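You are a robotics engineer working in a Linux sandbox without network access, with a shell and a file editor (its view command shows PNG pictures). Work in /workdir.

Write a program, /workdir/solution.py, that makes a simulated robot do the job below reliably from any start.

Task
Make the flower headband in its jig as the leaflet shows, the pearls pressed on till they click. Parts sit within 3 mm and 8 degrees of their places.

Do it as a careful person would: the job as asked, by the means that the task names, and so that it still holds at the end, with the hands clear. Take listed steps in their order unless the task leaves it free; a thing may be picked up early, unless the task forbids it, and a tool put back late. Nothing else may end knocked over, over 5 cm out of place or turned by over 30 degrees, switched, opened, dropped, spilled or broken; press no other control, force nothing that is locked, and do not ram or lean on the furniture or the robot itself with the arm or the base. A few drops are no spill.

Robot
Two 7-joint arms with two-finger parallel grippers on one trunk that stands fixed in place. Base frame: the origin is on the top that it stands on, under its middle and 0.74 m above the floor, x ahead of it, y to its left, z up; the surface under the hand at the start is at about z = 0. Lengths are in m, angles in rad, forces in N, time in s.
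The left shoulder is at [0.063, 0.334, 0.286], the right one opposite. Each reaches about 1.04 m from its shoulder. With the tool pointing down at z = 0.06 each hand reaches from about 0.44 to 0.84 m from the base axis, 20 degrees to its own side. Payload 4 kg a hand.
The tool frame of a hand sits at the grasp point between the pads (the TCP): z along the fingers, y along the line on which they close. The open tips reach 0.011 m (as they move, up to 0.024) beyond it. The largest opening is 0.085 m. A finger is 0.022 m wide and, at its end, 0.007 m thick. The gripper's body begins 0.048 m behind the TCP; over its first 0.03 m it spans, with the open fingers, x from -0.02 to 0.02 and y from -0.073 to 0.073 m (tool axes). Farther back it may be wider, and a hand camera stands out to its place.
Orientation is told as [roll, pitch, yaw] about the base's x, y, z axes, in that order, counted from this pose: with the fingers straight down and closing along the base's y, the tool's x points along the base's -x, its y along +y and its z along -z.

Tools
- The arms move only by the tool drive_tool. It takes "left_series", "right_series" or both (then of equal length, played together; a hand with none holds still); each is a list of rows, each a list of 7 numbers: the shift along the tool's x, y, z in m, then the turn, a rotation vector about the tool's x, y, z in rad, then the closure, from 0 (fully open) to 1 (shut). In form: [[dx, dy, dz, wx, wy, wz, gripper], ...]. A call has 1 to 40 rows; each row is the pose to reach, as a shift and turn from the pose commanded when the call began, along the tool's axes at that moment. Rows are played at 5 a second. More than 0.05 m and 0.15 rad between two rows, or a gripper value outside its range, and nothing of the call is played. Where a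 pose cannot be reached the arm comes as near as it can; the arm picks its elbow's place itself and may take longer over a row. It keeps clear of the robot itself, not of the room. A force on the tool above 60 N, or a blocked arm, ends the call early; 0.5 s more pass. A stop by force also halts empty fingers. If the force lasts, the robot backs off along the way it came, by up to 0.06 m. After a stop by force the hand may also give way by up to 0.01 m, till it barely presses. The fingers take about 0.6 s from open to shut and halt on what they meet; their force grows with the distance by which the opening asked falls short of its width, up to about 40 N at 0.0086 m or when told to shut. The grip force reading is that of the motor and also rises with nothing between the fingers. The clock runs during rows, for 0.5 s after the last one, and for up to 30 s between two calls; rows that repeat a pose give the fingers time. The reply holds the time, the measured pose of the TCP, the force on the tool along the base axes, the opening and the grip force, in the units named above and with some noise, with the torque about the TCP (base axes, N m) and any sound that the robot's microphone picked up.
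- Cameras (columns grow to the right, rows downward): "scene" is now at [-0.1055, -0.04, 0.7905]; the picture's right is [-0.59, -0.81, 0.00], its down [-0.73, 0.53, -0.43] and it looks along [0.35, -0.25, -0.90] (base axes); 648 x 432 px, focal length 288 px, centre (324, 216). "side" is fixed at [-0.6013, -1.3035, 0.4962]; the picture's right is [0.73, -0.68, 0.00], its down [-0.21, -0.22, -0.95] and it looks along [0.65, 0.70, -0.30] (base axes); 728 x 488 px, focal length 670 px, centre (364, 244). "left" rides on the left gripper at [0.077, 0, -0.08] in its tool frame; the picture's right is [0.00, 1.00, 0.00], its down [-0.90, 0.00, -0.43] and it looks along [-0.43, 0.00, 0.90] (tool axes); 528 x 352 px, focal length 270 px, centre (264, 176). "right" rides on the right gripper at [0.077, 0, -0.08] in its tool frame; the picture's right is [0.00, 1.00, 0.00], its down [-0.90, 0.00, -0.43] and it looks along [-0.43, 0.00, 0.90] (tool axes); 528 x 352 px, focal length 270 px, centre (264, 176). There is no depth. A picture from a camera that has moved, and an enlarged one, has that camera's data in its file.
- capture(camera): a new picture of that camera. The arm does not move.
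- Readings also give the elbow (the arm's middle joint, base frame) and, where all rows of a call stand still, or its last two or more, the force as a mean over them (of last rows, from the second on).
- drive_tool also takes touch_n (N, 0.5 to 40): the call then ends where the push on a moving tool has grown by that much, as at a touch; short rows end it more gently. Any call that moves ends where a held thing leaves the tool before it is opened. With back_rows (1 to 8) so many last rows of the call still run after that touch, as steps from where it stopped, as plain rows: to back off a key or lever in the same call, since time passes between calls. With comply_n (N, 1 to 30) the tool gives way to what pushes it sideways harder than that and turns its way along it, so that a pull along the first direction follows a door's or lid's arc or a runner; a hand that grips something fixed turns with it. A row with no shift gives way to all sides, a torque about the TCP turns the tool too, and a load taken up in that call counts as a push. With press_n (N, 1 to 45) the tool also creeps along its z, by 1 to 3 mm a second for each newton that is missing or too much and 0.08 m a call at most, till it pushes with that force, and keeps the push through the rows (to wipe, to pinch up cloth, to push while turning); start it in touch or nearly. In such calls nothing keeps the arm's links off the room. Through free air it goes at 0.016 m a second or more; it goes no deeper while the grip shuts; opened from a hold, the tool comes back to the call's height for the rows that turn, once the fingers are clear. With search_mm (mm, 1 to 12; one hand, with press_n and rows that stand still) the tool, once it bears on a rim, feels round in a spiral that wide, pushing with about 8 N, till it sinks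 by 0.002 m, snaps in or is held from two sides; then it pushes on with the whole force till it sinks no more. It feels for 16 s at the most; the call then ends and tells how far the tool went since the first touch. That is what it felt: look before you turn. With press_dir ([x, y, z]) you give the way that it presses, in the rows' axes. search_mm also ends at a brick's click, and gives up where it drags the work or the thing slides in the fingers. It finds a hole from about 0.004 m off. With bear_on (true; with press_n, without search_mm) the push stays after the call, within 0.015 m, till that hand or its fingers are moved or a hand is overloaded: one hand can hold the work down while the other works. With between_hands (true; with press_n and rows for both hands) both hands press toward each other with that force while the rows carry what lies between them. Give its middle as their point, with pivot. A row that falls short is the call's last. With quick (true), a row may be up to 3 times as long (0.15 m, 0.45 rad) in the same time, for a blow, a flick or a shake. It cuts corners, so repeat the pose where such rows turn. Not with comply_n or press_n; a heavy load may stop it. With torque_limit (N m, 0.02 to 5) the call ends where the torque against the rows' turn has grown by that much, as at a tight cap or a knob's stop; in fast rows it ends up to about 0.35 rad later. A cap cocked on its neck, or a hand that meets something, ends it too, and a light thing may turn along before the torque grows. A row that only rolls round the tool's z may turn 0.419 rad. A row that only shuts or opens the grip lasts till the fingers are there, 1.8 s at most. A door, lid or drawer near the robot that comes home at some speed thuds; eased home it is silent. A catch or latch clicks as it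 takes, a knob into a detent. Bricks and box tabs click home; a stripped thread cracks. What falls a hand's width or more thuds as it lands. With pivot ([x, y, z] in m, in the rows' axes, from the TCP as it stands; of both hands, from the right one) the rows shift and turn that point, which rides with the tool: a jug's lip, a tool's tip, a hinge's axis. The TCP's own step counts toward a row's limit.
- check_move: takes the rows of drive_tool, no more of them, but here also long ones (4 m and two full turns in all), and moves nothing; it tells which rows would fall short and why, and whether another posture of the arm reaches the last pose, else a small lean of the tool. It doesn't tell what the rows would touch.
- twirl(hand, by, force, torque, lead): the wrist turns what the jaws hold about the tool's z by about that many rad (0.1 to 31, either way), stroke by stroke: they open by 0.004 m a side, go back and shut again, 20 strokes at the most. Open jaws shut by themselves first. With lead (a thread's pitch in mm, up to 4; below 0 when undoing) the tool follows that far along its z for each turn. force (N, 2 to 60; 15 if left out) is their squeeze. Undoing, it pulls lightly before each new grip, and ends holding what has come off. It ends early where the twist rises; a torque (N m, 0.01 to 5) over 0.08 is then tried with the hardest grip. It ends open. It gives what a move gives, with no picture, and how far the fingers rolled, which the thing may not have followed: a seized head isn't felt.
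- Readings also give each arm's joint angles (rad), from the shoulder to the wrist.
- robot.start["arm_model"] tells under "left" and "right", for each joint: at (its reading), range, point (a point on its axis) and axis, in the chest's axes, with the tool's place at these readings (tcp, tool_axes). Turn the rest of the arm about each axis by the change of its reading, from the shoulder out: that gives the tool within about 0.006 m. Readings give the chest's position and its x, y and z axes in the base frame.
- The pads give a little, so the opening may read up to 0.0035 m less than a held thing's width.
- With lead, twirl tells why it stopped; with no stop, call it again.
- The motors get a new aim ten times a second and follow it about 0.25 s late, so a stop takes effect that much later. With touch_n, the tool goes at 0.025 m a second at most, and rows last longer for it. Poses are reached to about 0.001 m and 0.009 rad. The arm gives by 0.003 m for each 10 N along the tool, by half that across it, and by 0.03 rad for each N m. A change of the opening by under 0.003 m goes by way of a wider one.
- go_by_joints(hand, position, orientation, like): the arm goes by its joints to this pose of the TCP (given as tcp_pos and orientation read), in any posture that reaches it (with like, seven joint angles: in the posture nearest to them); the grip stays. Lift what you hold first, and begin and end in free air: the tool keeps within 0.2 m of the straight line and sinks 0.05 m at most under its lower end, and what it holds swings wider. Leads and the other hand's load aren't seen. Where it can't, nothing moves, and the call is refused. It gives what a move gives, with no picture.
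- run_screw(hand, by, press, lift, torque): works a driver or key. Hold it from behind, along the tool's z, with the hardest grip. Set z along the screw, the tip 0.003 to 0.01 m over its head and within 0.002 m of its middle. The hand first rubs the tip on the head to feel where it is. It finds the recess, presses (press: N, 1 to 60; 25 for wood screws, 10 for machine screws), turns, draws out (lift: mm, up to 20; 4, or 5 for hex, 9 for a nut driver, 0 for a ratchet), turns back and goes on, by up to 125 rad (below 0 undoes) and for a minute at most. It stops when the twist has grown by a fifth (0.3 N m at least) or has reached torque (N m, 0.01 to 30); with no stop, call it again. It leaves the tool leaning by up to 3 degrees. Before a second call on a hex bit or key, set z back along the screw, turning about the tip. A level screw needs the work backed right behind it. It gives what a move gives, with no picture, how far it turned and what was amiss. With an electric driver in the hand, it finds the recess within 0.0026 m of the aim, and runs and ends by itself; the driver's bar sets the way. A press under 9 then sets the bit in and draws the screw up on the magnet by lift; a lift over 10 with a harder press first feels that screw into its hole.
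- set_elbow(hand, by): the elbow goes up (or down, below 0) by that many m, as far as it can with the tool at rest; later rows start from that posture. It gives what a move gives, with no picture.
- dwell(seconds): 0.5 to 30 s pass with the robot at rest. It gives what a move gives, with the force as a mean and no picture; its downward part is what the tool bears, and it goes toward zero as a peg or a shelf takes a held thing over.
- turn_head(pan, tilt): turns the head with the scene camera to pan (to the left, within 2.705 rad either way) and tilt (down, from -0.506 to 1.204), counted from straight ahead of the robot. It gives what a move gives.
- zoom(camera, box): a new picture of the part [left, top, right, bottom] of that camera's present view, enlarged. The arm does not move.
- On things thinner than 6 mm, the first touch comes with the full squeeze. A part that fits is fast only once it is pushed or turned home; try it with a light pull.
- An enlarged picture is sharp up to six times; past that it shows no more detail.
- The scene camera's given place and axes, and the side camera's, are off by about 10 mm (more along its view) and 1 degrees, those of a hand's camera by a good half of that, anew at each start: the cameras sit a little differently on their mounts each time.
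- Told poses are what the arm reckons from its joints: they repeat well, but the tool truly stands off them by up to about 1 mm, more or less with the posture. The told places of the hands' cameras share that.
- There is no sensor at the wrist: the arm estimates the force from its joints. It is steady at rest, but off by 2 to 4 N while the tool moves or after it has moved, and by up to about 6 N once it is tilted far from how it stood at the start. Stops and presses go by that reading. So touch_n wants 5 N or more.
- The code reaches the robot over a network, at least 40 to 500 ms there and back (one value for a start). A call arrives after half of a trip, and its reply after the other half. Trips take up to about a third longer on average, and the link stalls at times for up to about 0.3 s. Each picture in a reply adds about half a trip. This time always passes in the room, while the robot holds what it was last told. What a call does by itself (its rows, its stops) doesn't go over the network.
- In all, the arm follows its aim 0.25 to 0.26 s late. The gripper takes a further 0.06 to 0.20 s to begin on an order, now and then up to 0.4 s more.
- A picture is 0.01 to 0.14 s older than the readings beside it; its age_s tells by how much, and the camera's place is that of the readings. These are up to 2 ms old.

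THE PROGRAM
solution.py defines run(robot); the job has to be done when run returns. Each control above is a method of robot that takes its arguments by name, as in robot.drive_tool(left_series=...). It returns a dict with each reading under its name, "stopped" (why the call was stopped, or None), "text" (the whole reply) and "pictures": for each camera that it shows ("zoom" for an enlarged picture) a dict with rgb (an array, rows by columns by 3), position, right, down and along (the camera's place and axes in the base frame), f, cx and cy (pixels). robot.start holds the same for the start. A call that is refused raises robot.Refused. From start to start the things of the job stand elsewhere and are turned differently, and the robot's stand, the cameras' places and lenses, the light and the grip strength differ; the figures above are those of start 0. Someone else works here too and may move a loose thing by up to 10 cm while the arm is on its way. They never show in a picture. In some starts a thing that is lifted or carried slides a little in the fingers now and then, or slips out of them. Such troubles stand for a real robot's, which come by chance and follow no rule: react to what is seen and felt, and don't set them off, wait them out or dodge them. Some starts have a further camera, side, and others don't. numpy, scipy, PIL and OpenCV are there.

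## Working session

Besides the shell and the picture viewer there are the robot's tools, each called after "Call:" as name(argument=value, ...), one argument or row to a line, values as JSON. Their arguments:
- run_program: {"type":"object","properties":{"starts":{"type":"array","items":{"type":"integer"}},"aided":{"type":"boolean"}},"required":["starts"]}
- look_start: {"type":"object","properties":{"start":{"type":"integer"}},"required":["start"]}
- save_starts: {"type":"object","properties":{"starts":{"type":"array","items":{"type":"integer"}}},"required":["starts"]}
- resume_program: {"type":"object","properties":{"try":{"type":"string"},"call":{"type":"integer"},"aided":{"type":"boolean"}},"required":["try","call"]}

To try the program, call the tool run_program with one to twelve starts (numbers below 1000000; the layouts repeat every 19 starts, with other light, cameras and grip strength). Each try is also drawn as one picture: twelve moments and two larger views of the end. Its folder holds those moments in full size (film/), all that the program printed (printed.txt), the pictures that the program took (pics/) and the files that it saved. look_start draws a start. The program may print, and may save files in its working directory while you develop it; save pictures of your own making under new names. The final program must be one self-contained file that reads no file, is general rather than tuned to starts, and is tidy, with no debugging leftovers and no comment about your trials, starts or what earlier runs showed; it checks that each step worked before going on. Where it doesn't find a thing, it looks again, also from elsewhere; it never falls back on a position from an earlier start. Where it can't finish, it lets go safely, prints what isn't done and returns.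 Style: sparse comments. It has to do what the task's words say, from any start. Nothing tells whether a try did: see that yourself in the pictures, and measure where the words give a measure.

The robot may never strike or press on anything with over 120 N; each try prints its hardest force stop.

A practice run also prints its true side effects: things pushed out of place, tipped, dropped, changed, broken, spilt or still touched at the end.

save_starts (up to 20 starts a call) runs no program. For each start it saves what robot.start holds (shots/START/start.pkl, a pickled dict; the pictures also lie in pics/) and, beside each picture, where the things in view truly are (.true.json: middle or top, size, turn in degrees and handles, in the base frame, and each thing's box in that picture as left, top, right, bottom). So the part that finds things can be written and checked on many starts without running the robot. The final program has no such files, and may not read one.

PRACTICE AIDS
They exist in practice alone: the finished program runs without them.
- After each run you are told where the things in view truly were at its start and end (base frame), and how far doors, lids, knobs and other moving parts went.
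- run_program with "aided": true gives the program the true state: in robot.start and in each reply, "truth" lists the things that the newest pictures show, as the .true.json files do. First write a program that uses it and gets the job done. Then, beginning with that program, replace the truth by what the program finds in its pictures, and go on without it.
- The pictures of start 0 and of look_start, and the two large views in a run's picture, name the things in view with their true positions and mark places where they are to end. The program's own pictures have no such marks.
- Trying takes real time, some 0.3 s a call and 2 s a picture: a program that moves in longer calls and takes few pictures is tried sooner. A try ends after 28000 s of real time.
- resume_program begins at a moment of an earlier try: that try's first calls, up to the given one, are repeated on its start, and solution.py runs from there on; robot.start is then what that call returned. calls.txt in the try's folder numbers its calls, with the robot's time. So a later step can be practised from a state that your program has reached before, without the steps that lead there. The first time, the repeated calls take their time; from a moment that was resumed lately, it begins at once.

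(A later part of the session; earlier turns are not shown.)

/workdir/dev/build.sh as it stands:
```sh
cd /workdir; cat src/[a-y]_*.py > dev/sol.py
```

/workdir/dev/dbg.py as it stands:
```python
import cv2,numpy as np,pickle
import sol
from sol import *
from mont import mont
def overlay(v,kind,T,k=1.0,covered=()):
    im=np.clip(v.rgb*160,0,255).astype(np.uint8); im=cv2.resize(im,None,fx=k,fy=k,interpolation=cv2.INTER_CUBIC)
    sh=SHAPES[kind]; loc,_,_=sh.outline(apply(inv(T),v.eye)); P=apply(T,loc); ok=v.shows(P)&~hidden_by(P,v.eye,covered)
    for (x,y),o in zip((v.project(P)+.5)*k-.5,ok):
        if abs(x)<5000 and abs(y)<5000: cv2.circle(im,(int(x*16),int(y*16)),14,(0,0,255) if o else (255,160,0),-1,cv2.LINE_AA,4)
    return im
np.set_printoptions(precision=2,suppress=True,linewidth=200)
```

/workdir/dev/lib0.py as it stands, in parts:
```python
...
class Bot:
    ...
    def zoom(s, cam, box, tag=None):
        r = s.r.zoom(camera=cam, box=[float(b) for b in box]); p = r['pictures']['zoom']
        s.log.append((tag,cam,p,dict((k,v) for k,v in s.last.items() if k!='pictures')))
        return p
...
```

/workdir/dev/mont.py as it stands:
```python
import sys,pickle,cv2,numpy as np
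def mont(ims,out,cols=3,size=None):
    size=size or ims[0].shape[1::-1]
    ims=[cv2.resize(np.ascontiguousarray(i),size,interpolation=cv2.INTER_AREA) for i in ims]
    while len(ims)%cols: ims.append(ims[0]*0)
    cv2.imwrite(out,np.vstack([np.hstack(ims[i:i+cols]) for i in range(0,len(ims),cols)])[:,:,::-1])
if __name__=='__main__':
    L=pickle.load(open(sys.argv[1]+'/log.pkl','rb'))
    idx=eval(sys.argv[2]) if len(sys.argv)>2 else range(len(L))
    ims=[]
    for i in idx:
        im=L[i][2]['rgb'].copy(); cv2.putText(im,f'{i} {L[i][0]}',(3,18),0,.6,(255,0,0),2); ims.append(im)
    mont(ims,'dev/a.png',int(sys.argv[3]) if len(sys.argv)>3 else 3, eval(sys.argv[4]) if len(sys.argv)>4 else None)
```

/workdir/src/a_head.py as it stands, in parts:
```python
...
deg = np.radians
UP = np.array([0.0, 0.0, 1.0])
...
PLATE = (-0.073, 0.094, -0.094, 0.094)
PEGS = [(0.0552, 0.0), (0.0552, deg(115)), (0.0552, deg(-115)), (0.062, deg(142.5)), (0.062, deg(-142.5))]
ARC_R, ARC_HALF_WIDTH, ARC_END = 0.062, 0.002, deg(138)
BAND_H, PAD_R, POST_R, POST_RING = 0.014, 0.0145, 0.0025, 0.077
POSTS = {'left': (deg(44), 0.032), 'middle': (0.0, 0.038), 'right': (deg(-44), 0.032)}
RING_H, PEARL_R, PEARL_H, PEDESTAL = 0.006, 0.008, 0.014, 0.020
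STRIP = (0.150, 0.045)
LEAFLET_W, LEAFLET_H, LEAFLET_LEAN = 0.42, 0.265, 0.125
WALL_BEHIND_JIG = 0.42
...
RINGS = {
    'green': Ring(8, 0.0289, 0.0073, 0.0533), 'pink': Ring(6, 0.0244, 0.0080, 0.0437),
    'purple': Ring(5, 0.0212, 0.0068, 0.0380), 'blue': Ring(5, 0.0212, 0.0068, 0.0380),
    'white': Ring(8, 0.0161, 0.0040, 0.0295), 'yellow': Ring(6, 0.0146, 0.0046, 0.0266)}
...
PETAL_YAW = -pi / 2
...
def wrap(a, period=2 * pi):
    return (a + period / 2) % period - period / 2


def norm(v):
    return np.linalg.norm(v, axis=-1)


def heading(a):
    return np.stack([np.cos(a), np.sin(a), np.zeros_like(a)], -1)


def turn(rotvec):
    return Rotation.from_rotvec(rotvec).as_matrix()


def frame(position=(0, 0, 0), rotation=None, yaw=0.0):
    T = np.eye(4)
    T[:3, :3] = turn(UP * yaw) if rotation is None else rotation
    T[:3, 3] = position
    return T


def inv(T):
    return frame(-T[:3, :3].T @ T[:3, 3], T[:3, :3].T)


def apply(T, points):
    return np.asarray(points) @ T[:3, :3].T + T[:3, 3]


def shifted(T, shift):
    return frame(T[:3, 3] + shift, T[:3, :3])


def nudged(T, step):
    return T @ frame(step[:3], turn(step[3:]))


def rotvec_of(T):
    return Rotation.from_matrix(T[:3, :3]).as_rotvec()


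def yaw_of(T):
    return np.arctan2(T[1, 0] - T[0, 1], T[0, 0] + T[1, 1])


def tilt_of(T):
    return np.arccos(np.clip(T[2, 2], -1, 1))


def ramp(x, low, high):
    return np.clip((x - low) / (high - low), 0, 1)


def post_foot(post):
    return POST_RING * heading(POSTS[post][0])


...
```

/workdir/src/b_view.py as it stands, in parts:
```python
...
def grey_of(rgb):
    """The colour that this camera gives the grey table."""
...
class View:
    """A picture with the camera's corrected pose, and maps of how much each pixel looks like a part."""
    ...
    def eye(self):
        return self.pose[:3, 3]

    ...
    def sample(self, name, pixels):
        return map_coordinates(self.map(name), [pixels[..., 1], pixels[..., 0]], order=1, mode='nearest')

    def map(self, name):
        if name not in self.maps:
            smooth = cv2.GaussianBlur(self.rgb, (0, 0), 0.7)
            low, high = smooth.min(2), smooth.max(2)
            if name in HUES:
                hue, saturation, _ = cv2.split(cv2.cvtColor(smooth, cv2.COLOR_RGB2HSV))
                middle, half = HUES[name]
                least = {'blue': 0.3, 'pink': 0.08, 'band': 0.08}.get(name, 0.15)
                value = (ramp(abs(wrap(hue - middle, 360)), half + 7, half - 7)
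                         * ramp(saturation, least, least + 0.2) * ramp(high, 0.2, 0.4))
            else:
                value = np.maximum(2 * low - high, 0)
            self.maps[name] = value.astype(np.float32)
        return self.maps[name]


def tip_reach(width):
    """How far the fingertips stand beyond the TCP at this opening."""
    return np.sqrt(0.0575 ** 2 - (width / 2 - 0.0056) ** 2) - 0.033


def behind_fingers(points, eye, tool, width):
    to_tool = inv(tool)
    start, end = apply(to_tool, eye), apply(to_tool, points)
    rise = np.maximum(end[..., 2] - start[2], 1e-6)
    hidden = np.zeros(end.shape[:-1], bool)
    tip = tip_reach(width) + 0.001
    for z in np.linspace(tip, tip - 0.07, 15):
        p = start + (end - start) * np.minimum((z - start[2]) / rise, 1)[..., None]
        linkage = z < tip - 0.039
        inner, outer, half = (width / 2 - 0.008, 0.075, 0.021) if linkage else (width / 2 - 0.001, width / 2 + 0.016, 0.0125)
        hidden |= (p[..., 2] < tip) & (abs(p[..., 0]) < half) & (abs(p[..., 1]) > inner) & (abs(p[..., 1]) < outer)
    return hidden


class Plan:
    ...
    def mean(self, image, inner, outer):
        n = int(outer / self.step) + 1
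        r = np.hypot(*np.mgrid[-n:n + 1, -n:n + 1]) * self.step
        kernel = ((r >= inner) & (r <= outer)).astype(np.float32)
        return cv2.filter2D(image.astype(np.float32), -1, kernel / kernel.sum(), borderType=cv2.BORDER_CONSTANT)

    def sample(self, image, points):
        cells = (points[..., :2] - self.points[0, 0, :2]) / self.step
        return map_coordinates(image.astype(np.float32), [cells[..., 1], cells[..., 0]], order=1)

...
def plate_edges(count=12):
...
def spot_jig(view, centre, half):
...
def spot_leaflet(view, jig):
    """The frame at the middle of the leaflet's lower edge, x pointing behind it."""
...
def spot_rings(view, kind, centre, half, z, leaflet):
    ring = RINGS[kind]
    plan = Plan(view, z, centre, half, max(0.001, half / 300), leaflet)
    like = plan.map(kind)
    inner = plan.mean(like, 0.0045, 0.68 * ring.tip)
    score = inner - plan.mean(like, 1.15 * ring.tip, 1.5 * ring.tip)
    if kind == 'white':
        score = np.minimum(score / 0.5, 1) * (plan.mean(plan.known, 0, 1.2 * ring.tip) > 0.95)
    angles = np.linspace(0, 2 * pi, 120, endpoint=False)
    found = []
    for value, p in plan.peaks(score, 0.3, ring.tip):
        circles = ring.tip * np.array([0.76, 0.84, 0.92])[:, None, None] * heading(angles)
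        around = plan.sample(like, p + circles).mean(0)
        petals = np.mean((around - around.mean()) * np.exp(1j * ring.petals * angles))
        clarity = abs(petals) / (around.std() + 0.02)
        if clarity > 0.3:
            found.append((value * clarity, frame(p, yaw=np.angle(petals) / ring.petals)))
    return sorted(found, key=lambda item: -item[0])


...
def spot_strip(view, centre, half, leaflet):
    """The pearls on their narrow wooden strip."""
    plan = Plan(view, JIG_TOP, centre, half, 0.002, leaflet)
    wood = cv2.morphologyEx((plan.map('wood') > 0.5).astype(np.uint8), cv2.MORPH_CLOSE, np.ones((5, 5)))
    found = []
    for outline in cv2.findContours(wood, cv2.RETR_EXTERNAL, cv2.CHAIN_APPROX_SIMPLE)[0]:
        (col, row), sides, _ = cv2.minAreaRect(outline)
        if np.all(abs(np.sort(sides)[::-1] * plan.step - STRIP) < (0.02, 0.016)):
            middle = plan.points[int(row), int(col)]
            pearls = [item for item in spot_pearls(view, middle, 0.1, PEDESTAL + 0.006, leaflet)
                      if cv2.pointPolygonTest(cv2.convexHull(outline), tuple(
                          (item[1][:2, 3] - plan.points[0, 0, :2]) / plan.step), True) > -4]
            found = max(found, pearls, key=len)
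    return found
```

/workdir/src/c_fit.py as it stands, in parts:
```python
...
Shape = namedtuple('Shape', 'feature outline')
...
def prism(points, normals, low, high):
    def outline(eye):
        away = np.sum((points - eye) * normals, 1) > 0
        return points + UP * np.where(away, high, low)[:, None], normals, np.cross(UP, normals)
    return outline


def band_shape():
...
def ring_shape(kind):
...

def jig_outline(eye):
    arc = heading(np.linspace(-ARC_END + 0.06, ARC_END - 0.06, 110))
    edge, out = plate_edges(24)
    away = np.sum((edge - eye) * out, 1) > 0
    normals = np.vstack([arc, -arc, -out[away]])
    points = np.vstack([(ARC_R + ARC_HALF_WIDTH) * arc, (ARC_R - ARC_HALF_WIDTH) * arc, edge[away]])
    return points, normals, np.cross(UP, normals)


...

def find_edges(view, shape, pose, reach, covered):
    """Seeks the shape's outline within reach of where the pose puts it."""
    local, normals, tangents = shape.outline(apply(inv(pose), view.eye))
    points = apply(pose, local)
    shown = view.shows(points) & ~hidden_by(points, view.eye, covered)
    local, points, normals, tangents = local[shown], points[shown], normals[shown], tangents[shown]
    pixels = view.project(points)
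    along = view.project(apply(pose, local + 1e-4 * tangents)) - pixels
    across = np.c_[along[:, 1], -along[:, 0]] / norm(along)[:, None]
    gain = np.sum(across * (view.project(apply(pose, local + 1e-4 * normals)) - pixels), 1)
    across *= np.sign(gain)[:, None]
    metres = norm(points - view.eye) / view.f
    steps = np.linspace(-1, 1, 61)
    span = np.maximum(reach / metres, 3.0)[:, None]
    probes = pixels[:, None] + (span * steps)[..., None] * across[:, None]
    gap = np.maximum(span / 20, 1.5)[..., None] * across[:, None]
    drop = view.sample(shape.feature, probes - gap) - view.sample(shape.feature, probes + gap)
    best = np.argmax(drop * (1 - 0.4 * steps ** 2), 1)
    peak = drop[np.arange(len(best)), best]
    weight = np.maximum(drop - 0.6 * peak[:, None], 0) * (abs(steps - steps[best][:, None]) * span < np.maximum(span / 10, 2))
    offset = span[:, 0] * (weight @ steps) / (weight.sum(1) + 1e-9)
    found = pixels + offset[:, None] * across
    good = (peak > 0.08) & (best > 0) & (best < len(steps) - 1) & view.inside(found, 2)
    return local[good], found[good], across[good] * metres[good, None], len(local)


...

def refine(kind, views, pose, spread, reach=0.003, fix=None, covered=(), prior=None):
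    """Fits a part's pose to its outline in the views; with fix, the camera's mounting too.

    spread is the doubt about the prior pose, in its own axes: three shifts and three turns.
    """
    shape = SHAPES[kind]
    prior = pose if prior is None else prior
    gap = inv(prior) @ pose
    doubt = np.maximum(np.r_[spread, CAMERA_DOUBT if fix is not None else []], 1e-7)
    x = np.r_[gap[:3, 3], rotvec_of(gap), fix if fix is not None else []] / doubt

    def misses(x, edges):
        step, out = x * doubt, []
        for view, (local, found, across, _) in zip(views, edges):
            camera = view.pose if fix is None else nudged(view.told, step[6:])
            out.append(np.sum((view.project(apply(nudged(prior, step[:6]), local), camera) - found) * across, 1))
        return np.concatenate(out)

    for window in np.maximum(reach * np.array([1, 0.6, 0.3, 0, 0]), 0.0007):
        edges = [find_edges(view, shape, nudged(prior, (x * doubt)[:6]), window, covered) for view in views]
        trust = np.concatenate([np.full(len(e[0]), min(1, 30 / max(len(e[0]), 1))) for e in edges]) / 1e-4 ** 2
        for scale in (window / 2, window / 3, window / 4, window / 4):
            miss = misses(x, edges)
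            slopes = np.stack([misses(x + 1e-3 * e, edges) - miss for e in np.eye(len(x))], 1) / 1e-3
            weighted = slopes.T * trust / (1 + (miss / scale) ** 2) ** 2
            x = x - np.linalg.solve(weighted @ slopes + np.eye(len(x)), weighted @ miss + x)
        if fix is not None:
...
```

```bash
cd /workdir; python3 - <<'E'
import re
p='src/a_head.py'; s=open(p).read()
s=s.replace('''    return np.asarray(points) @ T[:3, :3].T + T[:3, 3]
''','''    return np.asarray(points) @ T[:3, :3].T + T[:3, 3]
''')
s=s.replace('''def rotvec_of(T):
    return Rotation.from_matrix(T[:3, :3]).as_rotvec()
''','''def rotvec_of(T):
    return Rotation.from_matrix(T[:3, :3]).as_rotvec()


def step_to(start, end):
    gap = inv(start) @ end
    return np.r_[gap[:3, 3], rotvec_of(gap)]
''')
s=s.replace("np.arctan2(T[1, 0] - T[0, 1], T[0, 0] + T[1, 1])","np.arctan2(T[..., 1, 0] - T[..., 0, 1], T[..., 0, 0] + T[..., 1, 1])")
s=s.replace("np.arccos(np.clip(T[2, 2], -1, 1))","np.arccos(np.clip(T[..., 2, 2], -1, 1))")
s=s.replace("RING_H, PEARL_R, PEARL_H, PEDESTAL = 0.006, 0.008, 0.014, 0.020","RING_H, PEARL_R, PEARL_FOOT = 0.006, 0.008, 0.006\nBOARD_TOP, PEDESTAL = 0.012, 0.020")
s=s.replace("PEGS = [(0.0552, 0.0), (0.0552, deg(115)), (0.0552, deg(-115)), (0.062, deg(142.5)), (0.062, deg(-142.5))]\n","")
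open(p,'w').write(s)

p='src/b_view.py'; s=open(p).read()
s=s.replace("score = np.minimum(score / 0.5, 1) * (plan.mean","score = np.tanh(score / 0.6) * (plan.mean")
s=s.replace('''    def map(self, name):
        if name not in self.maps:''','''    def contrast(self, name, within, without):
        if name == 'any':
            return norm(np.stack([self.sample(k, within) - self.sample(k, without) for k in range(3)], -1))
        return self.sample(name, within) - self.sample(name, without)

    def map(self, name):
        if name not in self.maps:''')
s=s.replace('''            else:
                value = np.maximum(2 * low - high, 0)
''','''            elif name == 'white':
                value = np.maximum(2 * low - high, 0)
            else:
                value = np.sqrt(smooth[..., name])
''')
s=s.replace("    tip = tip_reach(width) + 0.001\n","    tip = tip_reach(width) + 0.002\n")
s=s.replace("PEDESTAL + 0.006, leaflet)","PEDESTAL + PEARL_FOOT, leaflet)")
open(p,'w').write(s)

p='src/c_fit.py'; s=open(p).read()
a=s.index('def jig_outline'); b=s.index('def find_edges')
s=s[:a]+'''def arc_shape():
    arc = heading(np.linspace(-ARC_END + 0.06, ARC_END - 0.06, 110))
    normals = np.vstack([arc, -arc])
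    return Shape('white', prism(ARC_R * np.vstack([arc, arc]) + ARC_HALF_WIDTH * normals, normals, 0, 0))


def plate_outline(eye):
    edge, out = plate_edges(24)
    away = np.sum((edge - eye) * out, 1) > 0
    return edge[away], -out[away], np.cross(UP, out[away])


SHAPES = {'arc': arc_shape(), 'plate': Shape('white', plate_outline), 'band': band_shape(),
          'pearl': Shape('white', pearl_outline), **{kind: ring_shape(kind) for kind in RINGS}}
CAMERA_DOUBT = np.array([0.005, 0.005, 0.008, 0.012, 0.012, 0.012])


'''+s[b:]
s=s.replace("view.sample(shape.feature, probes - gap) - view.sample(shape.feature, probes + gap)","view.contrast(shape.feature, probes - gap, probes + gap)")
s=s.replace("def refine(kind, views, pose, spread, reach=0.003, fix=None, covered=(), prior=None):","def refine(kind, views, pose, spread, reach=0.003, least=0.0007, fix=None, covered=(), shaded=False):")
s=s.replace('''    shape = SHAPES[kind]
    prior = pose if prior is None else prior
    gap = inv(prior) @ pose
''','''    shape = SHAPES[kind]
    if shaded and shape.feature == 'white':
        shape = shape._replace(feature='any')
''')
s=s.replace("x = np.r_[gap[:3, 3], rotvec_of(gap), fix if fix is not None else []] / doubt","x = np.r_[np.zeros(6), fix if fix is not None else []] / doubt")
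s=s.replace("nudged(prior,","nudged(pose,").replace("0, 0]), 0.0007)","0, 0]), least)").replace("about the prior pose","about the given pose")
s=s[:s.rindex('\n\nCAMERA_DOUBT')]
open(p,'w').write(s)
E
cat > src/d_arm.py <<'E'


# ---------------------------------------------------------------- the arms

DOWN = np.diag([-1.0, 1.0, -1.0, 1.0])
MOUNT = frame([0.077, 0, -0.0804], turn([0, deg(-25.5), 0]) @ turn(UP * pi / 2))
WRIST = np.array([0, 0, -0.3095, 1])
NEAREST, FARTHEST, MOST_TWIST = 0.257, 0.722, 2.85
FULL_OPENING, FINGER_HALF = 0.085, 0.011


def pointing(position, yaw, lean=0.0):
    """The tool's pose with the fingers down, leaning about the line on which they close."""
    return frame(position, turn(UP * yaw) @ turn([0, lean, 0])) @ DOWN


def line(start, end, stride=0.04):
    step = step_to(start, end)
    count = int(max(norm(step[:3]) / stride, norm(step[3:]) / 0.13)) + 1
    return [nudged(start, step * (i + 1) / count) for i in range(count)]


def zoom_box(picture, camera, centre, radius):
    local = apply(inv(camera), centre)
    size = np.array(picture['rgb'].shape[1::-1])
    half = size / size[1] * np.clip(picture['f'] * radius / local[2], size[1] / 12, size[1] / 2)
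    middle = np.clip(picture['f'] * local[:2] / local[2] + [picture['cx'], picture['cy']], half, size - half)
    return np.r_[middle - half, middle + half].tolist()


class Arm:
    def __init__(self, robot, side):
        self.robot, self.side = robot, side
        self.outward = 1 if side == 'left' else -1
        start = robot.start
        points = start['arm_model'][side]['point']
        self.shoulder = np.add(start['chest position'], [points[0][0], points[0][1], points[1][2]])
        self.picture = start['pictures'][side]
        self.grey, self.fix = grey_of(self.picture['rgb']), np.zeros(6)
        camera = View(self.picture, self.grey).told
        self.offset = np.clip((camera @ inv(MOUNT))[:3, 3] - start[side + '_tcp_pos'], -0.0015, 0.0015)
        self.read(start)
        self.mount = inv(self.pose) @ camera
        self.aim, self.moves_since_stop = self.pose, 30
        self.opening = FULL_OPENING
        self.heard = ''

    def read(self, reply):
        side = self.side
        rotation = Rotation.from_euler('xyz', reply[side + '_orientation']).as_matrix()
        self.pose = frame(self.offset + reply[side + '_tcp_pos'], rotation) @ DOWN
        self.width, self.force = reply[side + '_width'], np.array(reply[side + '_ft_force'])
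        self.joints, self.elbow = reply[side + '_joint angles'], np.array(reply[side + '_elbow'])

    def bearing(self, poses):
        out = (poses @ WRIST)[..., :3] - self.shoulder
        return np.arctan2(out[..., 1], out[..., 0])

    def twist(self, poses):
        """About the last joint's angle: 0 with the camera facing the arm's own foot."""
        return wrap(yaw_of(poses @ DOWN) - self.bearing(poses) - pi)

    def present_twist(self):
        joint = -self.outward * self.joints[6]
        return joint + wrap(self.twist(self.aim) - joint)

    def rows(self, poses):
        closure = float(np.clip(1 - self.opening / FULL_OPENING, 0, 1))
        return {self.side + '_series': [[*step_to(self.aim, pose).tolist(), closure] for pose in poses]}

    def can_follow(self, poses):
        picks = np.unique(np.linspace(0, len(poses) - 1, 40).round().astype(int))
        try:
            reply = self.robot.check_move(**self.rows([poses[i] for i in picks]))
        except self.robot.Refused:
            return False
        return 'every row is in reach' in reply['text']

    def drive(self, poses, **options):
        """Plays the poses and tells whether the tool got to the last one."""
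        for part in np.array_split(np.array(poses), (len(poses) + 21) // 22):
            start = self.aim
            reply = self.robot.drive_tool(**self.rows(part), **options)
            self.read(reply)
            self.heard += str(reply.get('heard', ''))
            miss = self.pose[:3, 3] - part[-1][:3, 3]
            if reply['stopped'] and 'touch_n' in options and 'line' in reply['stopped']:
                way = part[-1][:3, 3] - start[:3, 3]
                self.aim, self.moves_since_stop = shifted(part[-1], way * (miss @ way) / (way @ way)), 2
                return False
            if reply['stopped'] or 'press_n' in options or norm(miss) > 0.008 or norm(step_to(self.pose, part[-1])[3:]) > 0.04:
                self.aim, self.moves_since_stop = self.pose, 1
                return False
            self.aim = part[-1]
            if not options and norm(self.aim[:3, 3] - start[:3, 3]) > 0.01:
                # The commanded pose isn't told after a stop; the readings of free moves average out to it.
                self.moves_since_stop = min(self.moves_since_stop + 1, 30)
                self.aim = shifted(self.aim, miss / self.moves_since_stop)
        return True

    def go(self, pose, stride=0.04, **options):
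        return self.drive(line(self.aim, pose, stride) + [pose], **options)

    def rise(self, by, stride=0.015, **options):
        return self.go(shifted(self.aim, UP * by), stride, **options)

    def set_opening(self, opening):
        self.opening = min(opening, FULL_OPENING)
        self.drive([self.aim] * 3)

    def raise_elbow(self):
        self.read(self.robot.set_elbow(hand=self.side, by=0.3))

    def look(self, centre=None, radius=None):
        if centre is None:
            picture = self.robot.capture(camera=self.side)['pictures'][self.side]
        else:
            box = zoom_box(self.picture, nudged(self.pose @ self.mount, self.fix), centre, radius)
            picture = self.robot.zoom(camera=self.side, box=box)['pictures']['zoom']
        view = View(picture, self.grey, self.fix)
        view.hand = (view.told @ inv(self.mount), self.width)
        return view
E
cat > src/e_plan.py <<'E'


# ---------------------------------------------------------------- planning

Grip = namedtuple('Grip', 'hold width gape dip cost')
Choice = namedtuple('Choice', 'arm grip goal')
LEANS = deg([0, 6, -6, 12, -12, 18, -18, 24, -24])
HOVER, CARRY_Z, PARK_Z = 0.06, 0.068, 0.40
LEAST_CLEARANCE = 0.008


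def foot_of(kind):
    return {'band': 0.0, 'pearl': PEARL_FOOT}.get(kind, RING_H / 2)


def radius_of(kind):
    return RINGS[kind].tip if kind in RINGS else {'band': POST_RING + PAD_R, 'pearl': PEARL_R}[kind]


def hand_spheres(opening, band_hold=None):
    spheres = [(0.08, 0, -0.092, 0.022), (0, 0, -0.11, 0.05), (0, 0, -0.19, 0.05), (0, 0, -0.29, 0.065)]
    for side in (1, -1):
        spheres += [(0, side * (opening / 2 + 0.005), 0.008, 0.015), (0, side * (0.034 + opening / 5), -0.045, 0.024)]
    if band_hold is not None:
        arc = ARC_R * heading(np.linspace(-ARC_END, ARC_END, 13))
        spheres += [(*apply(inv(band_hold), p), 0.003) for p in arc]
        spheres += [(*apply(inv(band_hold), post_foot(post)), PAD_R) for post in POSTS]
    return np.array(spheres)


def grips_for(kind, room_below, square=0.0):
    """Ways to hold a part, each with the tool's pose in the part's frame and the fingertips' dip below its foot."""
    if kind == 'band':
        centre, deepest = BAND_H / 2, -0.0015
        spots = [((ARC_R - 0.0005) * heading(a), a + pi / 2 + flip, 0.005, 0.019, 0.25 if abs(a) < 0.5 else 0)
                 for a in deg([-92, -81, -70, -22, 22, 70, 81, 92]) for flip in (0, pi)]
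        spots += [(post_foot(post), POSTS[post][0] + flip, 2 * PAD_R, 0.042, 1.5) for post in POSTS for flip in (0, pi)]
    elif kind == 'pearl':
        centre, deepest = 0.0, -0.001
        spots = [(np.zeros(3), a, 2 * PEARL_R, 2 * PEARL_R + 0.012, 0) for a in deg(np.arange(0, 360, 15))]
    else:
        centre, deepest = 0.0, min(0.0055, room_below - 0.0012)
        across = RINGS[kind].across
        spots = [(np.zeros(3), square + a, across, across + 0.012, 0) for a in deg(np.arange(0, 360, 36))]
    grips = []
    for (point, yaw, width, gape, cost), lean in itertools.product(spots, LEANS):
        slant = abs(np.sin(lean))
        # A thin grip moves toward the fingertips' lower corner when the tool leans.
        aside = 0.005 * np.sign(lean) if kind != 'band' and deepest < 0 else 0.0
        corner = (FINGER_HALF - abs(aside)) * slant
        dip = min(deepest, 0.002 + corner)
        depth = (centre + foot_of(kind) + dip - corner) / np.cos(lean)
        hold = nudged(pointing(point + UP * centre, yaw, lean), np.array([aside, 0, depth - tip_reach(width), 0, 0, 0]))
        grips.append(Grip(hold, width, gape, dip, cost + (8 * slant if deepest < 0.002 else 0) * slant))
    return grips


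def finger_room(poses, gape, tip_z, discs):
    """The least distance from the fingertips to the discs (centre of the top, radius) that reach their height."""
    least = np.full(len(poses), 1.0)
    tips = poses @ [0, 0, tip_reach(gape), 1]
    yaw = yaw_of(poses @ DOWN)
    for centre, radius in discs:
        if centre[2] > tip_z - 0.0005:
            out = centre - tips[:, :3]
            along, across = (abs(np.sum(out * heading(yaw + a), 1)) for a in (0, pi / 2))
            gap = np.hypot(np.maximum(along - FINGER_HALF, 0), np.maximum(abs(across - gape / 2 - 0.005) - 0.005, 0))
            least = np.minimum(least, gap - radius)
    return least


class Room:
    """What the hands must keep clear of: the head's mast, the arms' feet, the leaflet and the wall."""

    def __init__(self, arms):
        self.columns = [(0, 0, 0.055, 0.07), (0, 0, 0.035, 1.0)] + [(*arm.shoulder[:2], 0.06, 0.36) for arm in arms]
        self.jig = self.leaflet = None
        self.pan = 0.0

    def clearance(self, poses, spheres):
        points = np.einsum('nij,sj->nsi', poses[:, :3, :3], spheres[:, :3]) + poses[:, None, :3, 3]
        plates = [(*(d * heading(self.pan))[:2], 0.04, 0.13) for d in (0.035, -0.055)]
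        gaps = [np.maximum(norm(points[..., :2] - (x, y)) - radius, points[..., 2] - top)
                for x, y, radius, top in self.columns + plates]
        if self.jig is not None:
            gaps.append(WALL_BEHIND_JIG - apply(inv(self.jig), points)[..., 0])
            x, y, z = np.moveaxis(apply(inv(self.leaflet), points), -1, 0)
            before = (z * LEAFLET_LEAN - x * LEAFLET_H) / np.hypot(LEAFLET_LEAN, LEAFLET_H)
            gaps.append(np.max([before, abs(y) - LEAFLET_W / 2, z - LEAFLET_H], 0) - 0.005)
        return np.min(np.min(gaps, 0) - spheres[:, 3], 1)

    def strain(self, arm, poses, spheres):
        """How awkward each pose is for the arm; infinite where it won't do."""
        span = norm((poses @ WRIST)[:, :3] - arm.shoulder)
        twist, clear = abs(arm.twist(poses)), self.clearance(poses, spheres)
        cost = (ramp(span, 0.285, NEAREST) + ramp(span, 0.66, FARTHEST) + ramp(twist, 1.8, MOST_TWIST)
                + 3 * ramp(clear, 0.035, LEAST_CLEARANCE) + 4 * tilt_of(poses @ DOWN))
        fine = (span > NEAREST) & (span < FARTHEST) & (twist < MOST_TWIST) & (clear > LEAST_CLEARANCE)
        return np.where(fine & (abs(arm.bearing(poses)) < 2.6), cost, np.inf)

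    def routes(self, arm, start, end, spheres, twist=None):
        """Clear ways between two poses in free air, swinging round the arm's foot; the best first."""
        ends = np.array([start, end])
        twists, bearings = arm.twist(ends), arm.bearing(ends)
        twists[0] = twists[0] if twist is None else twist
        radii, heights = norm((ends @ WRIST)[:, :2] - arm.shoulder[:2]), ends[:, 2, 3]
        leans = [rotvec_of(frame(yaw=-yaw_of(T @ DOWN)) @ T @ DOWN) for T in ends]
        t = np.linspace(0, 1, 200)
        bearing = np.interp(t, [0, 1], bearings)
        yaw = bearing + np.interp(t, [0, 1], twists) + pi
        rotations = (Rotation.from_rotvec(yaw[:, None] * UP)
                     * Rotation.from_rotvec(leans[0] + t[:, None] * (leans[1] - leans[0])))
        poses = np.tile(np.eye(4), (len(t), 1, 1))
        poses[:, :3, :3] = rotations.as_matrix() @ DOWN[:3, :3]
        to_wrist = poses[:, :3, :3] @ WRIST[:3]
        share = np.clip(0.1 / (abs(bearings[1] - bearings[0]) * radii.mean() + 1e-6), 0.25, 0.5)
        middle = np.sin(pi / 2 * ramp(np.minimum(t, 1 - t), 0, share))
        climb = ramp(t, 0, 2 * share) if heights[1] > heights[0] else ramp(t, 1 - 2 * share, 1)
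        least = min(0.015, self.clearance(ends, spheres).min() - 0.003)
        found = []
        for arch, bulge in itertools.product((0, 0.06, 0.15, 0.28), (0, -0.04, 0.04, -0.1, 0.1, -0.2, -0.35)):
            z = heights[0] + (heights[1] - heights[0]) * climb + arch * middle
            above = z + to_wrist[:, 2] - arm.shoulder[2]
            inner, outer = (np.sqrt(np.maximum(span ** 2 - above ** 2, 0.2 ** 2)) for span in (NEAREST, FARTHEST))
            radius = np.interp(t, [0, 1], radii) + bulge * middle
            radius += (np.clip(radius, inner, outer) - radius) * ramp(np.minimum(t, 1 - t), 0, 0.1)
            poses[:, :3, 3] = arm.shoulder + radius[:, None] * heading(bearing) - to_wrist
            poses[:, 2, 3] = z
            clear = self.clearance(poses[::3], spheres).min()
            if clear > least:
                strides = np.maximum(norm(np.diff(poses[:, :3, 3], axis=0)) / 0.04,
                                     (rotations[:-1].inv() * rotations[1:]).magnitude() / 0.115)
                way = np.r_[0, np.cumsum(strides)]
                picks = np.searchsorted(way, np.linspace(0, way[-1], int(way[-1]) + 2)[1:] - 1e-9)
                length = norm(np.diff(poses[:, :3, 3], axis=0)).sum()
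                found.append((length + 2 * arch + 10 * max(0.035 - clear, 0), list(poses[picks[:-1]]) + [end]))
        return [poses for _, poses in sorted(found, key=lambda item: item[0])]

    def viewpoints(self, arm, target, distance, sight=(0, -0.3), twist=None):
        """Poses from which the arm's camera sees the target in the given direction of its picture; the best first."""
        ray = np.array([*sight, 1.0])
        offset = apply(arm.mount, distance * ray / norm(ray))
        poses = np.array([pointing(np.zeros(3), yaw, lean) for yaw in deg(np.arange(0, 360, 15)) for lean in LEANS])
        poses[:, :3, 3] = target - poses[:, :3, :3] @ offset
        wanted = arm.present_twist() if twist is None else twist
        cost = self.strain(arm, poses, hand_spheres(arm.opening)) + (0.3 if twist is None else 2) * abs(arm.twist(poses) - wanted)
        return [(cost[i], poses[i]) for i in np.argsort(cost) if np.isfinite(cost[i])]

    def choices(self, arms, kind, pose, grips, goals, discs, busy):
        """Arm, grip and goal for moving a part; the least awkward first."""
        found = []
        goals = np.array(goals)
        for arm, grip in itertools.product(arms, grips):
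            pick, puts = (pose @ grip.hold)[None], goals @ grip.hold
            spheres = hand_spheres(grip.gape)
            cost = max(self.strain(arm, np.vstack([pick, [shifted(pick[0], UP * HOVER)]]), spheres))
            if np.isinf(cost):
                continue
            cost = cost + np.maximum(self.strain(arm, puts, spheres),
                                     self.strain(arm, np.array([shifted(T, UP * HOVER) for T in puts]), spheres))
            cost += 6 * ramp(finger_room(pick, grip.gape, pose[2, 3] - foot_of(kind) - grip.dip, discs), 0.003, -0.001)
            cost += 6 * ramp(finger_room(puts, grip.width + 0.008, goals[0, 2, 3] - foot_of(kind), discs), 0.003, -0.001)
            cost += grip.cost + 0.15 * abs(arm.twist(puts) - arm.twist(pick))
            cost += 0.1 * abs(arm.twist(pick) - arm.present_twist()) if arm is busy else 0.7
            found += [(c, Choice(arm, grip, goal)) for c, goal in zip(cost, goals) if np.isfinite(c)]
        return sorted(found, key=lambda item: item[0])
E
sh dev/build.sh; cat > dev/t9.py <<'E'
from dbg import *
import json,time
class R: pass
lay=pickle.load(open('dev/lay.pkl','rb'))
names=['band','green','pink','white','purple','yellow','blue','yellow','pearl','pearl','pearl']
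for i in range(19):
    r=R(); r.start=s=pickle.load(open(f'shots/{i}/start.pkl','rb')); p=s['pictures']['scene']
    t=json.load(open(f'shots/{i}/pics/000_scene.true.json'))['things']
    v=View(p,grey_of(p['rgb'])); jig=spot_jig(v,[.3,0],.8)[0][1]; sc,lf=spot_leaflet(v,jig)
    arms=[Arm(r,h) for h in ('left','right')]; room=Room(arms); room.jig,room.leaflet=jig,lf; room.pan=s['head pan, tilt'][0]
    o=f'{i}'; t0=time.time()
    posts={'green':['middle'],'pink':['middle'],'white':['middle'],'purple':['left'],'blue':['right'],'yellow':['left','right'],'pearl':list(POSTS)}
    for k,th in zip(names,t):
        worst=None
        if k=='band':
            y=deg(th['yaw']+90); pose=frame(np.array([*th['centre'][:2],0])-.022*heading(y),yaw=y); G=[[jig]]
        else:
            pose=frame(th['centre'],yaw=deg(th['yaw'])); n=RINGS[k].petals if k in RINGS else 24
            G=[[jig@frame(post_foot(po)+UP*.02,yaw=PETAL_YAW+2*pi*j/n) for j in range(n)] for po in posts[k]]
        res=[]
        for goals in G:
            c=room.choices(arms,k,pose,grips_for(k,.008),goals,[],None)
            res.append((c[0][0],c[0][1].arm.side[0],np.degrees(tilt_of(c[0][1].grip.hold@DOWN))) if c else (99,'-',0))
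        w=max(res); o+=f' {k[:2]}:{w[0]:.1f}{w[1]}{w[2]:.0f}'
    print(o,f'{time.time()-t0:.1f}s',[round(float(np.degrees(a.present_twist()))) for a in arms],[(a.offset*1000).round(1).tolist() for a in arms])
E
python3 dev/t9.py
```

```text
0 ba:3.9r12 gr:0.7r0 pi:0.8r0 wh:0.7r0 pu:1.0r0 ye:1.0r0 bl:0.7r0 ye:1.0r0 pe:0.9r0 pe:0.9r0 pe:0.9r0 3.4s [-129, -90] [[0.1, 0.9, 0.3], [0.1, 0.4, -0.1]]
1 ba:1.0r0 gr:1.4l0 pi:2.6l6 wh:0.7l0 pu:0.7l0 ye:2.2r6 bl:0.7r0 ye:1.4l0 pe:0.7r0 pe:1.9r0 pe:2.3l0 3.1s [-146, -170] [[0.8, -0.2, -0.0], [0.3, -0.3, -0.1]]
2 ba:3.5r6 gr:0.7r0 pi:0.8r0 wh:0.7r0 pu:0.9r0 ye:1.0r0 bl:0.7r0 ye:1.0r0 pe:0.9r0 pe:0.9r0 pe:0.9r0 3.1s [-146, -91] [[-0.8, 0.6, -0.1], [-0.2, 0.6, -0.1]]
3 ba:1.0r0 gr:1.6r6 pi:2.4l6 wh:0.7r0 pu:0.7l0 ye:1.9r6 bl:0.7r0 ye:1.2l0 pe:0.9l0 pe:0.7r0 pe:0.7r0 3.8s [-151, -168] [[0.4, 0.6, 0.1], [0.4, 0.0, 0.0]]
4 ba:0.9r0 gr:0.7l0 pi:0.7l0 wh:0.7r0 pu:0.7l0 ye:1.2l0 bl:0.7r0 ye:0.7l0 pe:0.7l0 pe:0.7l0 pe:0.7l0 4.1s [-164, 158] [[0.5, -0.7, -0.0], [-0.1, -0.6, -0.1]]
5 ba:0.9r0 gr:0.7l0 pi:3.1l12 wh:0.7l0 pu:2.4l6 ye:1.1l0 bl:0.7r0 ye:0.8l0 pe:0.7l0 pe:0.7l0 pe:0.7l0 3.5s [161, 135] [[-0.9, -0.2, -0.2], [-0.7, -0.3, 0.0]]
6 ba:1.3l0 gr:0.7r0 pi:0.7r0 wh:0.8r0 pu:1.6r6 ye:0.7r0 bl:0.8r0 ye:0.8r0 pe:0.7r0 pe:0.7r0 pe:0.7r0 2.9s [-130, -155] [[0.7, -0.3, -0.0], [0.5, -0.2, -0.1]]
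7 ba:1.0r0 gr:0.8l0 pi:1.3l0 wh:0.8l0 pu:0.8l0 ye:1.4l0 bl:0.7l0 ye:0.8l0 pe:0.7l0 pe:0.7l0 pe:2.8l12 2.8s [-167, 152] [[-1.0, -0.1, -0.2], [-0.6, 0.2, -0.3]]
8 ba:1.1r0 gr:0.8r0 pi:0.8r0 wh:0.7r0 pu:1.6r0 ye:0.9r0 bl:0.7r0 ye:0.9r0 pe:0.9r0 pe:0.9r0 pe:2.8r0 3.6s [-138, -90] [[1.0, 0.6, 0.2], [0.7, 0.1, -0.2]]
9 ba:0.8r0 gr:1.7r6 pi:3.2r12 wh:1.1l0 pu:0.7l0 ye:1.5r0 bl:0.8r0 ye:1.7l0 pe:0.7l0 pe:0.7l0 pe:0.7r0 4.5s [-147, -162] [[-1.5, 0.6, -0.2], [-0.0, 0.4, -0.2]]
10 ba:1.3r0 gr:0.8r0 pi:2.3r6 wh:0.7r0 pu:1.9r6 ye:0.8r0 bl:0.7r0 ye:2.4r12 pe:0.7r0 pe:0.7l0 pe:0.7l0 3.8s [-143, -158] [[1.0, 0.8, 0.0], [0.2, 0.3, -0.0]]
11 ba:2.4r6 gr:0.7l0 pi:1.7l6 wh:0.7r0 pu:0.8l0 ye:0.7l0 bl:0.7r0 ye:0.7l0 pe:0.7l0 pe:0.7l0 pe:0.7l0 2.9s [154, 131] [[-0.5, -0.6, 0.0], [-0.2, -0.2, -0.2]]
12 ba:1.6l0 gr:0.8r0 pi:0.7r0 wh:0.7r0 pu:1.3r0 ye:1.3r0 bl:0.8r0 ye:1.3r0 pe:1.2r0 pe:1.2r0 pe:1.2r0 3.9s [-141, -91] [[0.1, 0.6, 0.2], [-0.0, -0.2, -0.2]]
13 ba:1.3l0 gr:0.7l0 pi:1.6l6 wh:0.7l0 pu:0.7l0 ye:0.8l0 bl:0.7r0 ye:0.7l0 pe:0.7l0 pe:0.7l0 pe:2.7l12 2.8s [164, 135] [[-1.0, 0.0, 0.3], [-0.4, 0.2, 0.2]]
14 ba:1.1l0 gr:1.1r0 pi:0.9r0 wh:2.0r6 pu:3.7r18 ye:1.0r0 bl:1.0r0 ye:2.4r12 pe:1.0r0 pe:1.4r0 pe:1.0r0 3.9s [-145, -108] [[-0.4, 0.9, -0.2], [0.3, 0.7, -0.1]]
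15 ba:1.9l0 gr:0.7r0 pi:0.7r0 wh:0.7r0 pu:0.7r0 ye:0.7r0 bl:0.8r0 ye:0.8r0 pe:0.7r0 pe:0.7r0 pe:0.7r0 5.3s [-141, -90] [[-0.6, -0.8, 0.5], [-0.3, -0.2, -0.1]]
16 ba:3.4l0 gr:0.7r0 pi:0.7r0 wh:0.7r0 pu:0.9r0 ye:0.8r0 bl:0.7r0 ye:0.8r0 pe:0.8r0 pe:0.8r0 pe:0.8r0 4.5s [-130, -108] [[-1.2, 0.3, 0.1], [-0.4, 0.5, 0.1]]
17 ba:1.0r0 gr:2.0r6 pi:3.3l12 wh:1.2l0 pu:0.7l0 ye:1.6r6 bl:0.8r0 ye:1.6l0 pe:0.7l0 pe:0.8r0 pe:1.0r0 3.6s [-149, -176] [[-0.7, 0.1, 0.1], [-0.6, 0.2, -0.4]]
18 ba:0.9r0 gr:1.4l0 pi:2.5l6 wh:0.7l0 pu:0.7l0 ye:2.5l6 bl:0.7r0 ye:0.7l0 pe:1.3r0 pe:0.7l0 pe:0.7r0 3.6s [-149, -163] [[-0.2, 0.6, 0.0], [-0.2, 0.5, -0.2]]
```

```bash
cd /workdir; ls src; cat > dev/t10.py <<'E'
from dbg import *
for run in ('005','007','008'):
    L=pickle.load(open(f'runs/{run}_start1/log.pkl','rb'))
    for tag,cam,p,st in L:
        if cam!='right': continue
        v=View(p,np.ones(3)); T=v.told@inv(MOUNT); d=(T[:3,3]-st['right_tcp_pos'])*1000
        print(run,tag,np.array(st['right_tcp_pos']),round(np.degrees(yaw_of(T@DOWN))),'world',d,'tool',T[:3,:3].T@d)
E
python3 dev/t10.py | awk 'NR%2==0' | head -30
```

```text
a_head.py
b_view.py
c_fit.py
d_arm.py
e_plan.py
005 pad [0.14 0.24 0.08] 90 world [ 0.28 -0.16  0.03] tool [ 0.16 -0.28 -0.03]
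005 band [0.14 0.15 0.15] 180 world [ 0.23 -0.34 -0.03] tool [0.23 0.34 0.03]
005 pad [0.19 0.1  0.07] 180 world [ 0.54 -0.25  0.06] tool [ 0.54  0.25 -0.06]
005 pearl [0.39 0.18 0.08] 90 world [ 0.05 -0.33  0.06] tool [ 0.33 -0.05 -0.06]
005 shut [ 0.27 -0.07  0.06] 90 world [ 0.64 -0.44 -0.05] tool [ 0.44 -0.64  0.05]
005 jig [ 0.23 -0.07  0.13] 180 world [ 0.34  0.03 -0.03] tool [ 0.34 -0.03  0.03]
005 ring [ 0.36 -0.33  0.13] 0 world [ 0.19 -0.3   0.09] tool [-0.19 -0.3  -0.08]
005 ring [ 0.37 -0.26  0.13] 0 world [-0.06 -0.35 -0.16] tool [ 0.06 -0.35  0.16]
005 ring [ 0.35 -0.39  0.13] 0 world [ 0.33 -0.27 -0.27] tool [-0.33 -0.27  0.27]
005 above [ 0.4  -0.23  0.17] 0 world [ 0.84 -0.71 -0.49] tool [-0.67 -0.71  0.72]
007 above band [0.14 0.17 0.12] 166 world [-0.   -0.13 -0.26] tool [0.03 0.13 0.26]
007 lifted [0.14 0.17 0.08] 166 world [ 0.1  -0.34 -0.53] tool [0.17 0.31 0.53]
007 seated [ 0.35 -0.07  0.04] 0 world [ 0.5  -0.45 -0.19] tool [-0.5  -0.45  0.19]
007 band in jig [ 0.3  -0.08  0.2 ] -90 world [ 0.39 -0.23 -0.18] tool [-0.23  0.39  0.18]
008 grey [ 0.3  -0.08  0.2 ] -90 world [ 0.46 -0.16 -0.25] tool [-0.15  0.46  0.25]
008 at [ 0.36 -0.27  0.04] -98 world [ 0.49 -0.55 -0.36] tool [-0.48  0.56  0.36]
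008 over [ 0.33 -0.13  0.07] -89 world [ 0.29 -0.31 -0.05] tool [-0.31  0.29  0.05]
008 green [ 0.28 -0.33  0.1 ] -98 world [ 0.01 -0.32 -0.03] tool [-0.32  0.05  0.03]
008 held [ 0.28 -0.33  0.09] -98 world [ 0.31 -0.26 -0.48] tool [-0.22  0.34  0.48]
008 done [ 0.35 -0.07  0.11] -89 world [ 0.31 -0.04 -0.05] tool [-0.04  0.31  0.05]
008 at [ 0.28 -0.39  0.04] -97 world [ 0.01 -0.4  -0.16] tool [-0.4   0.06  0.16]
008 over [ 0.33 -0.13  0.07] -89 world [ 0.26 -0.43 -0.43] tool [-0.44  0.25  0.43]
```

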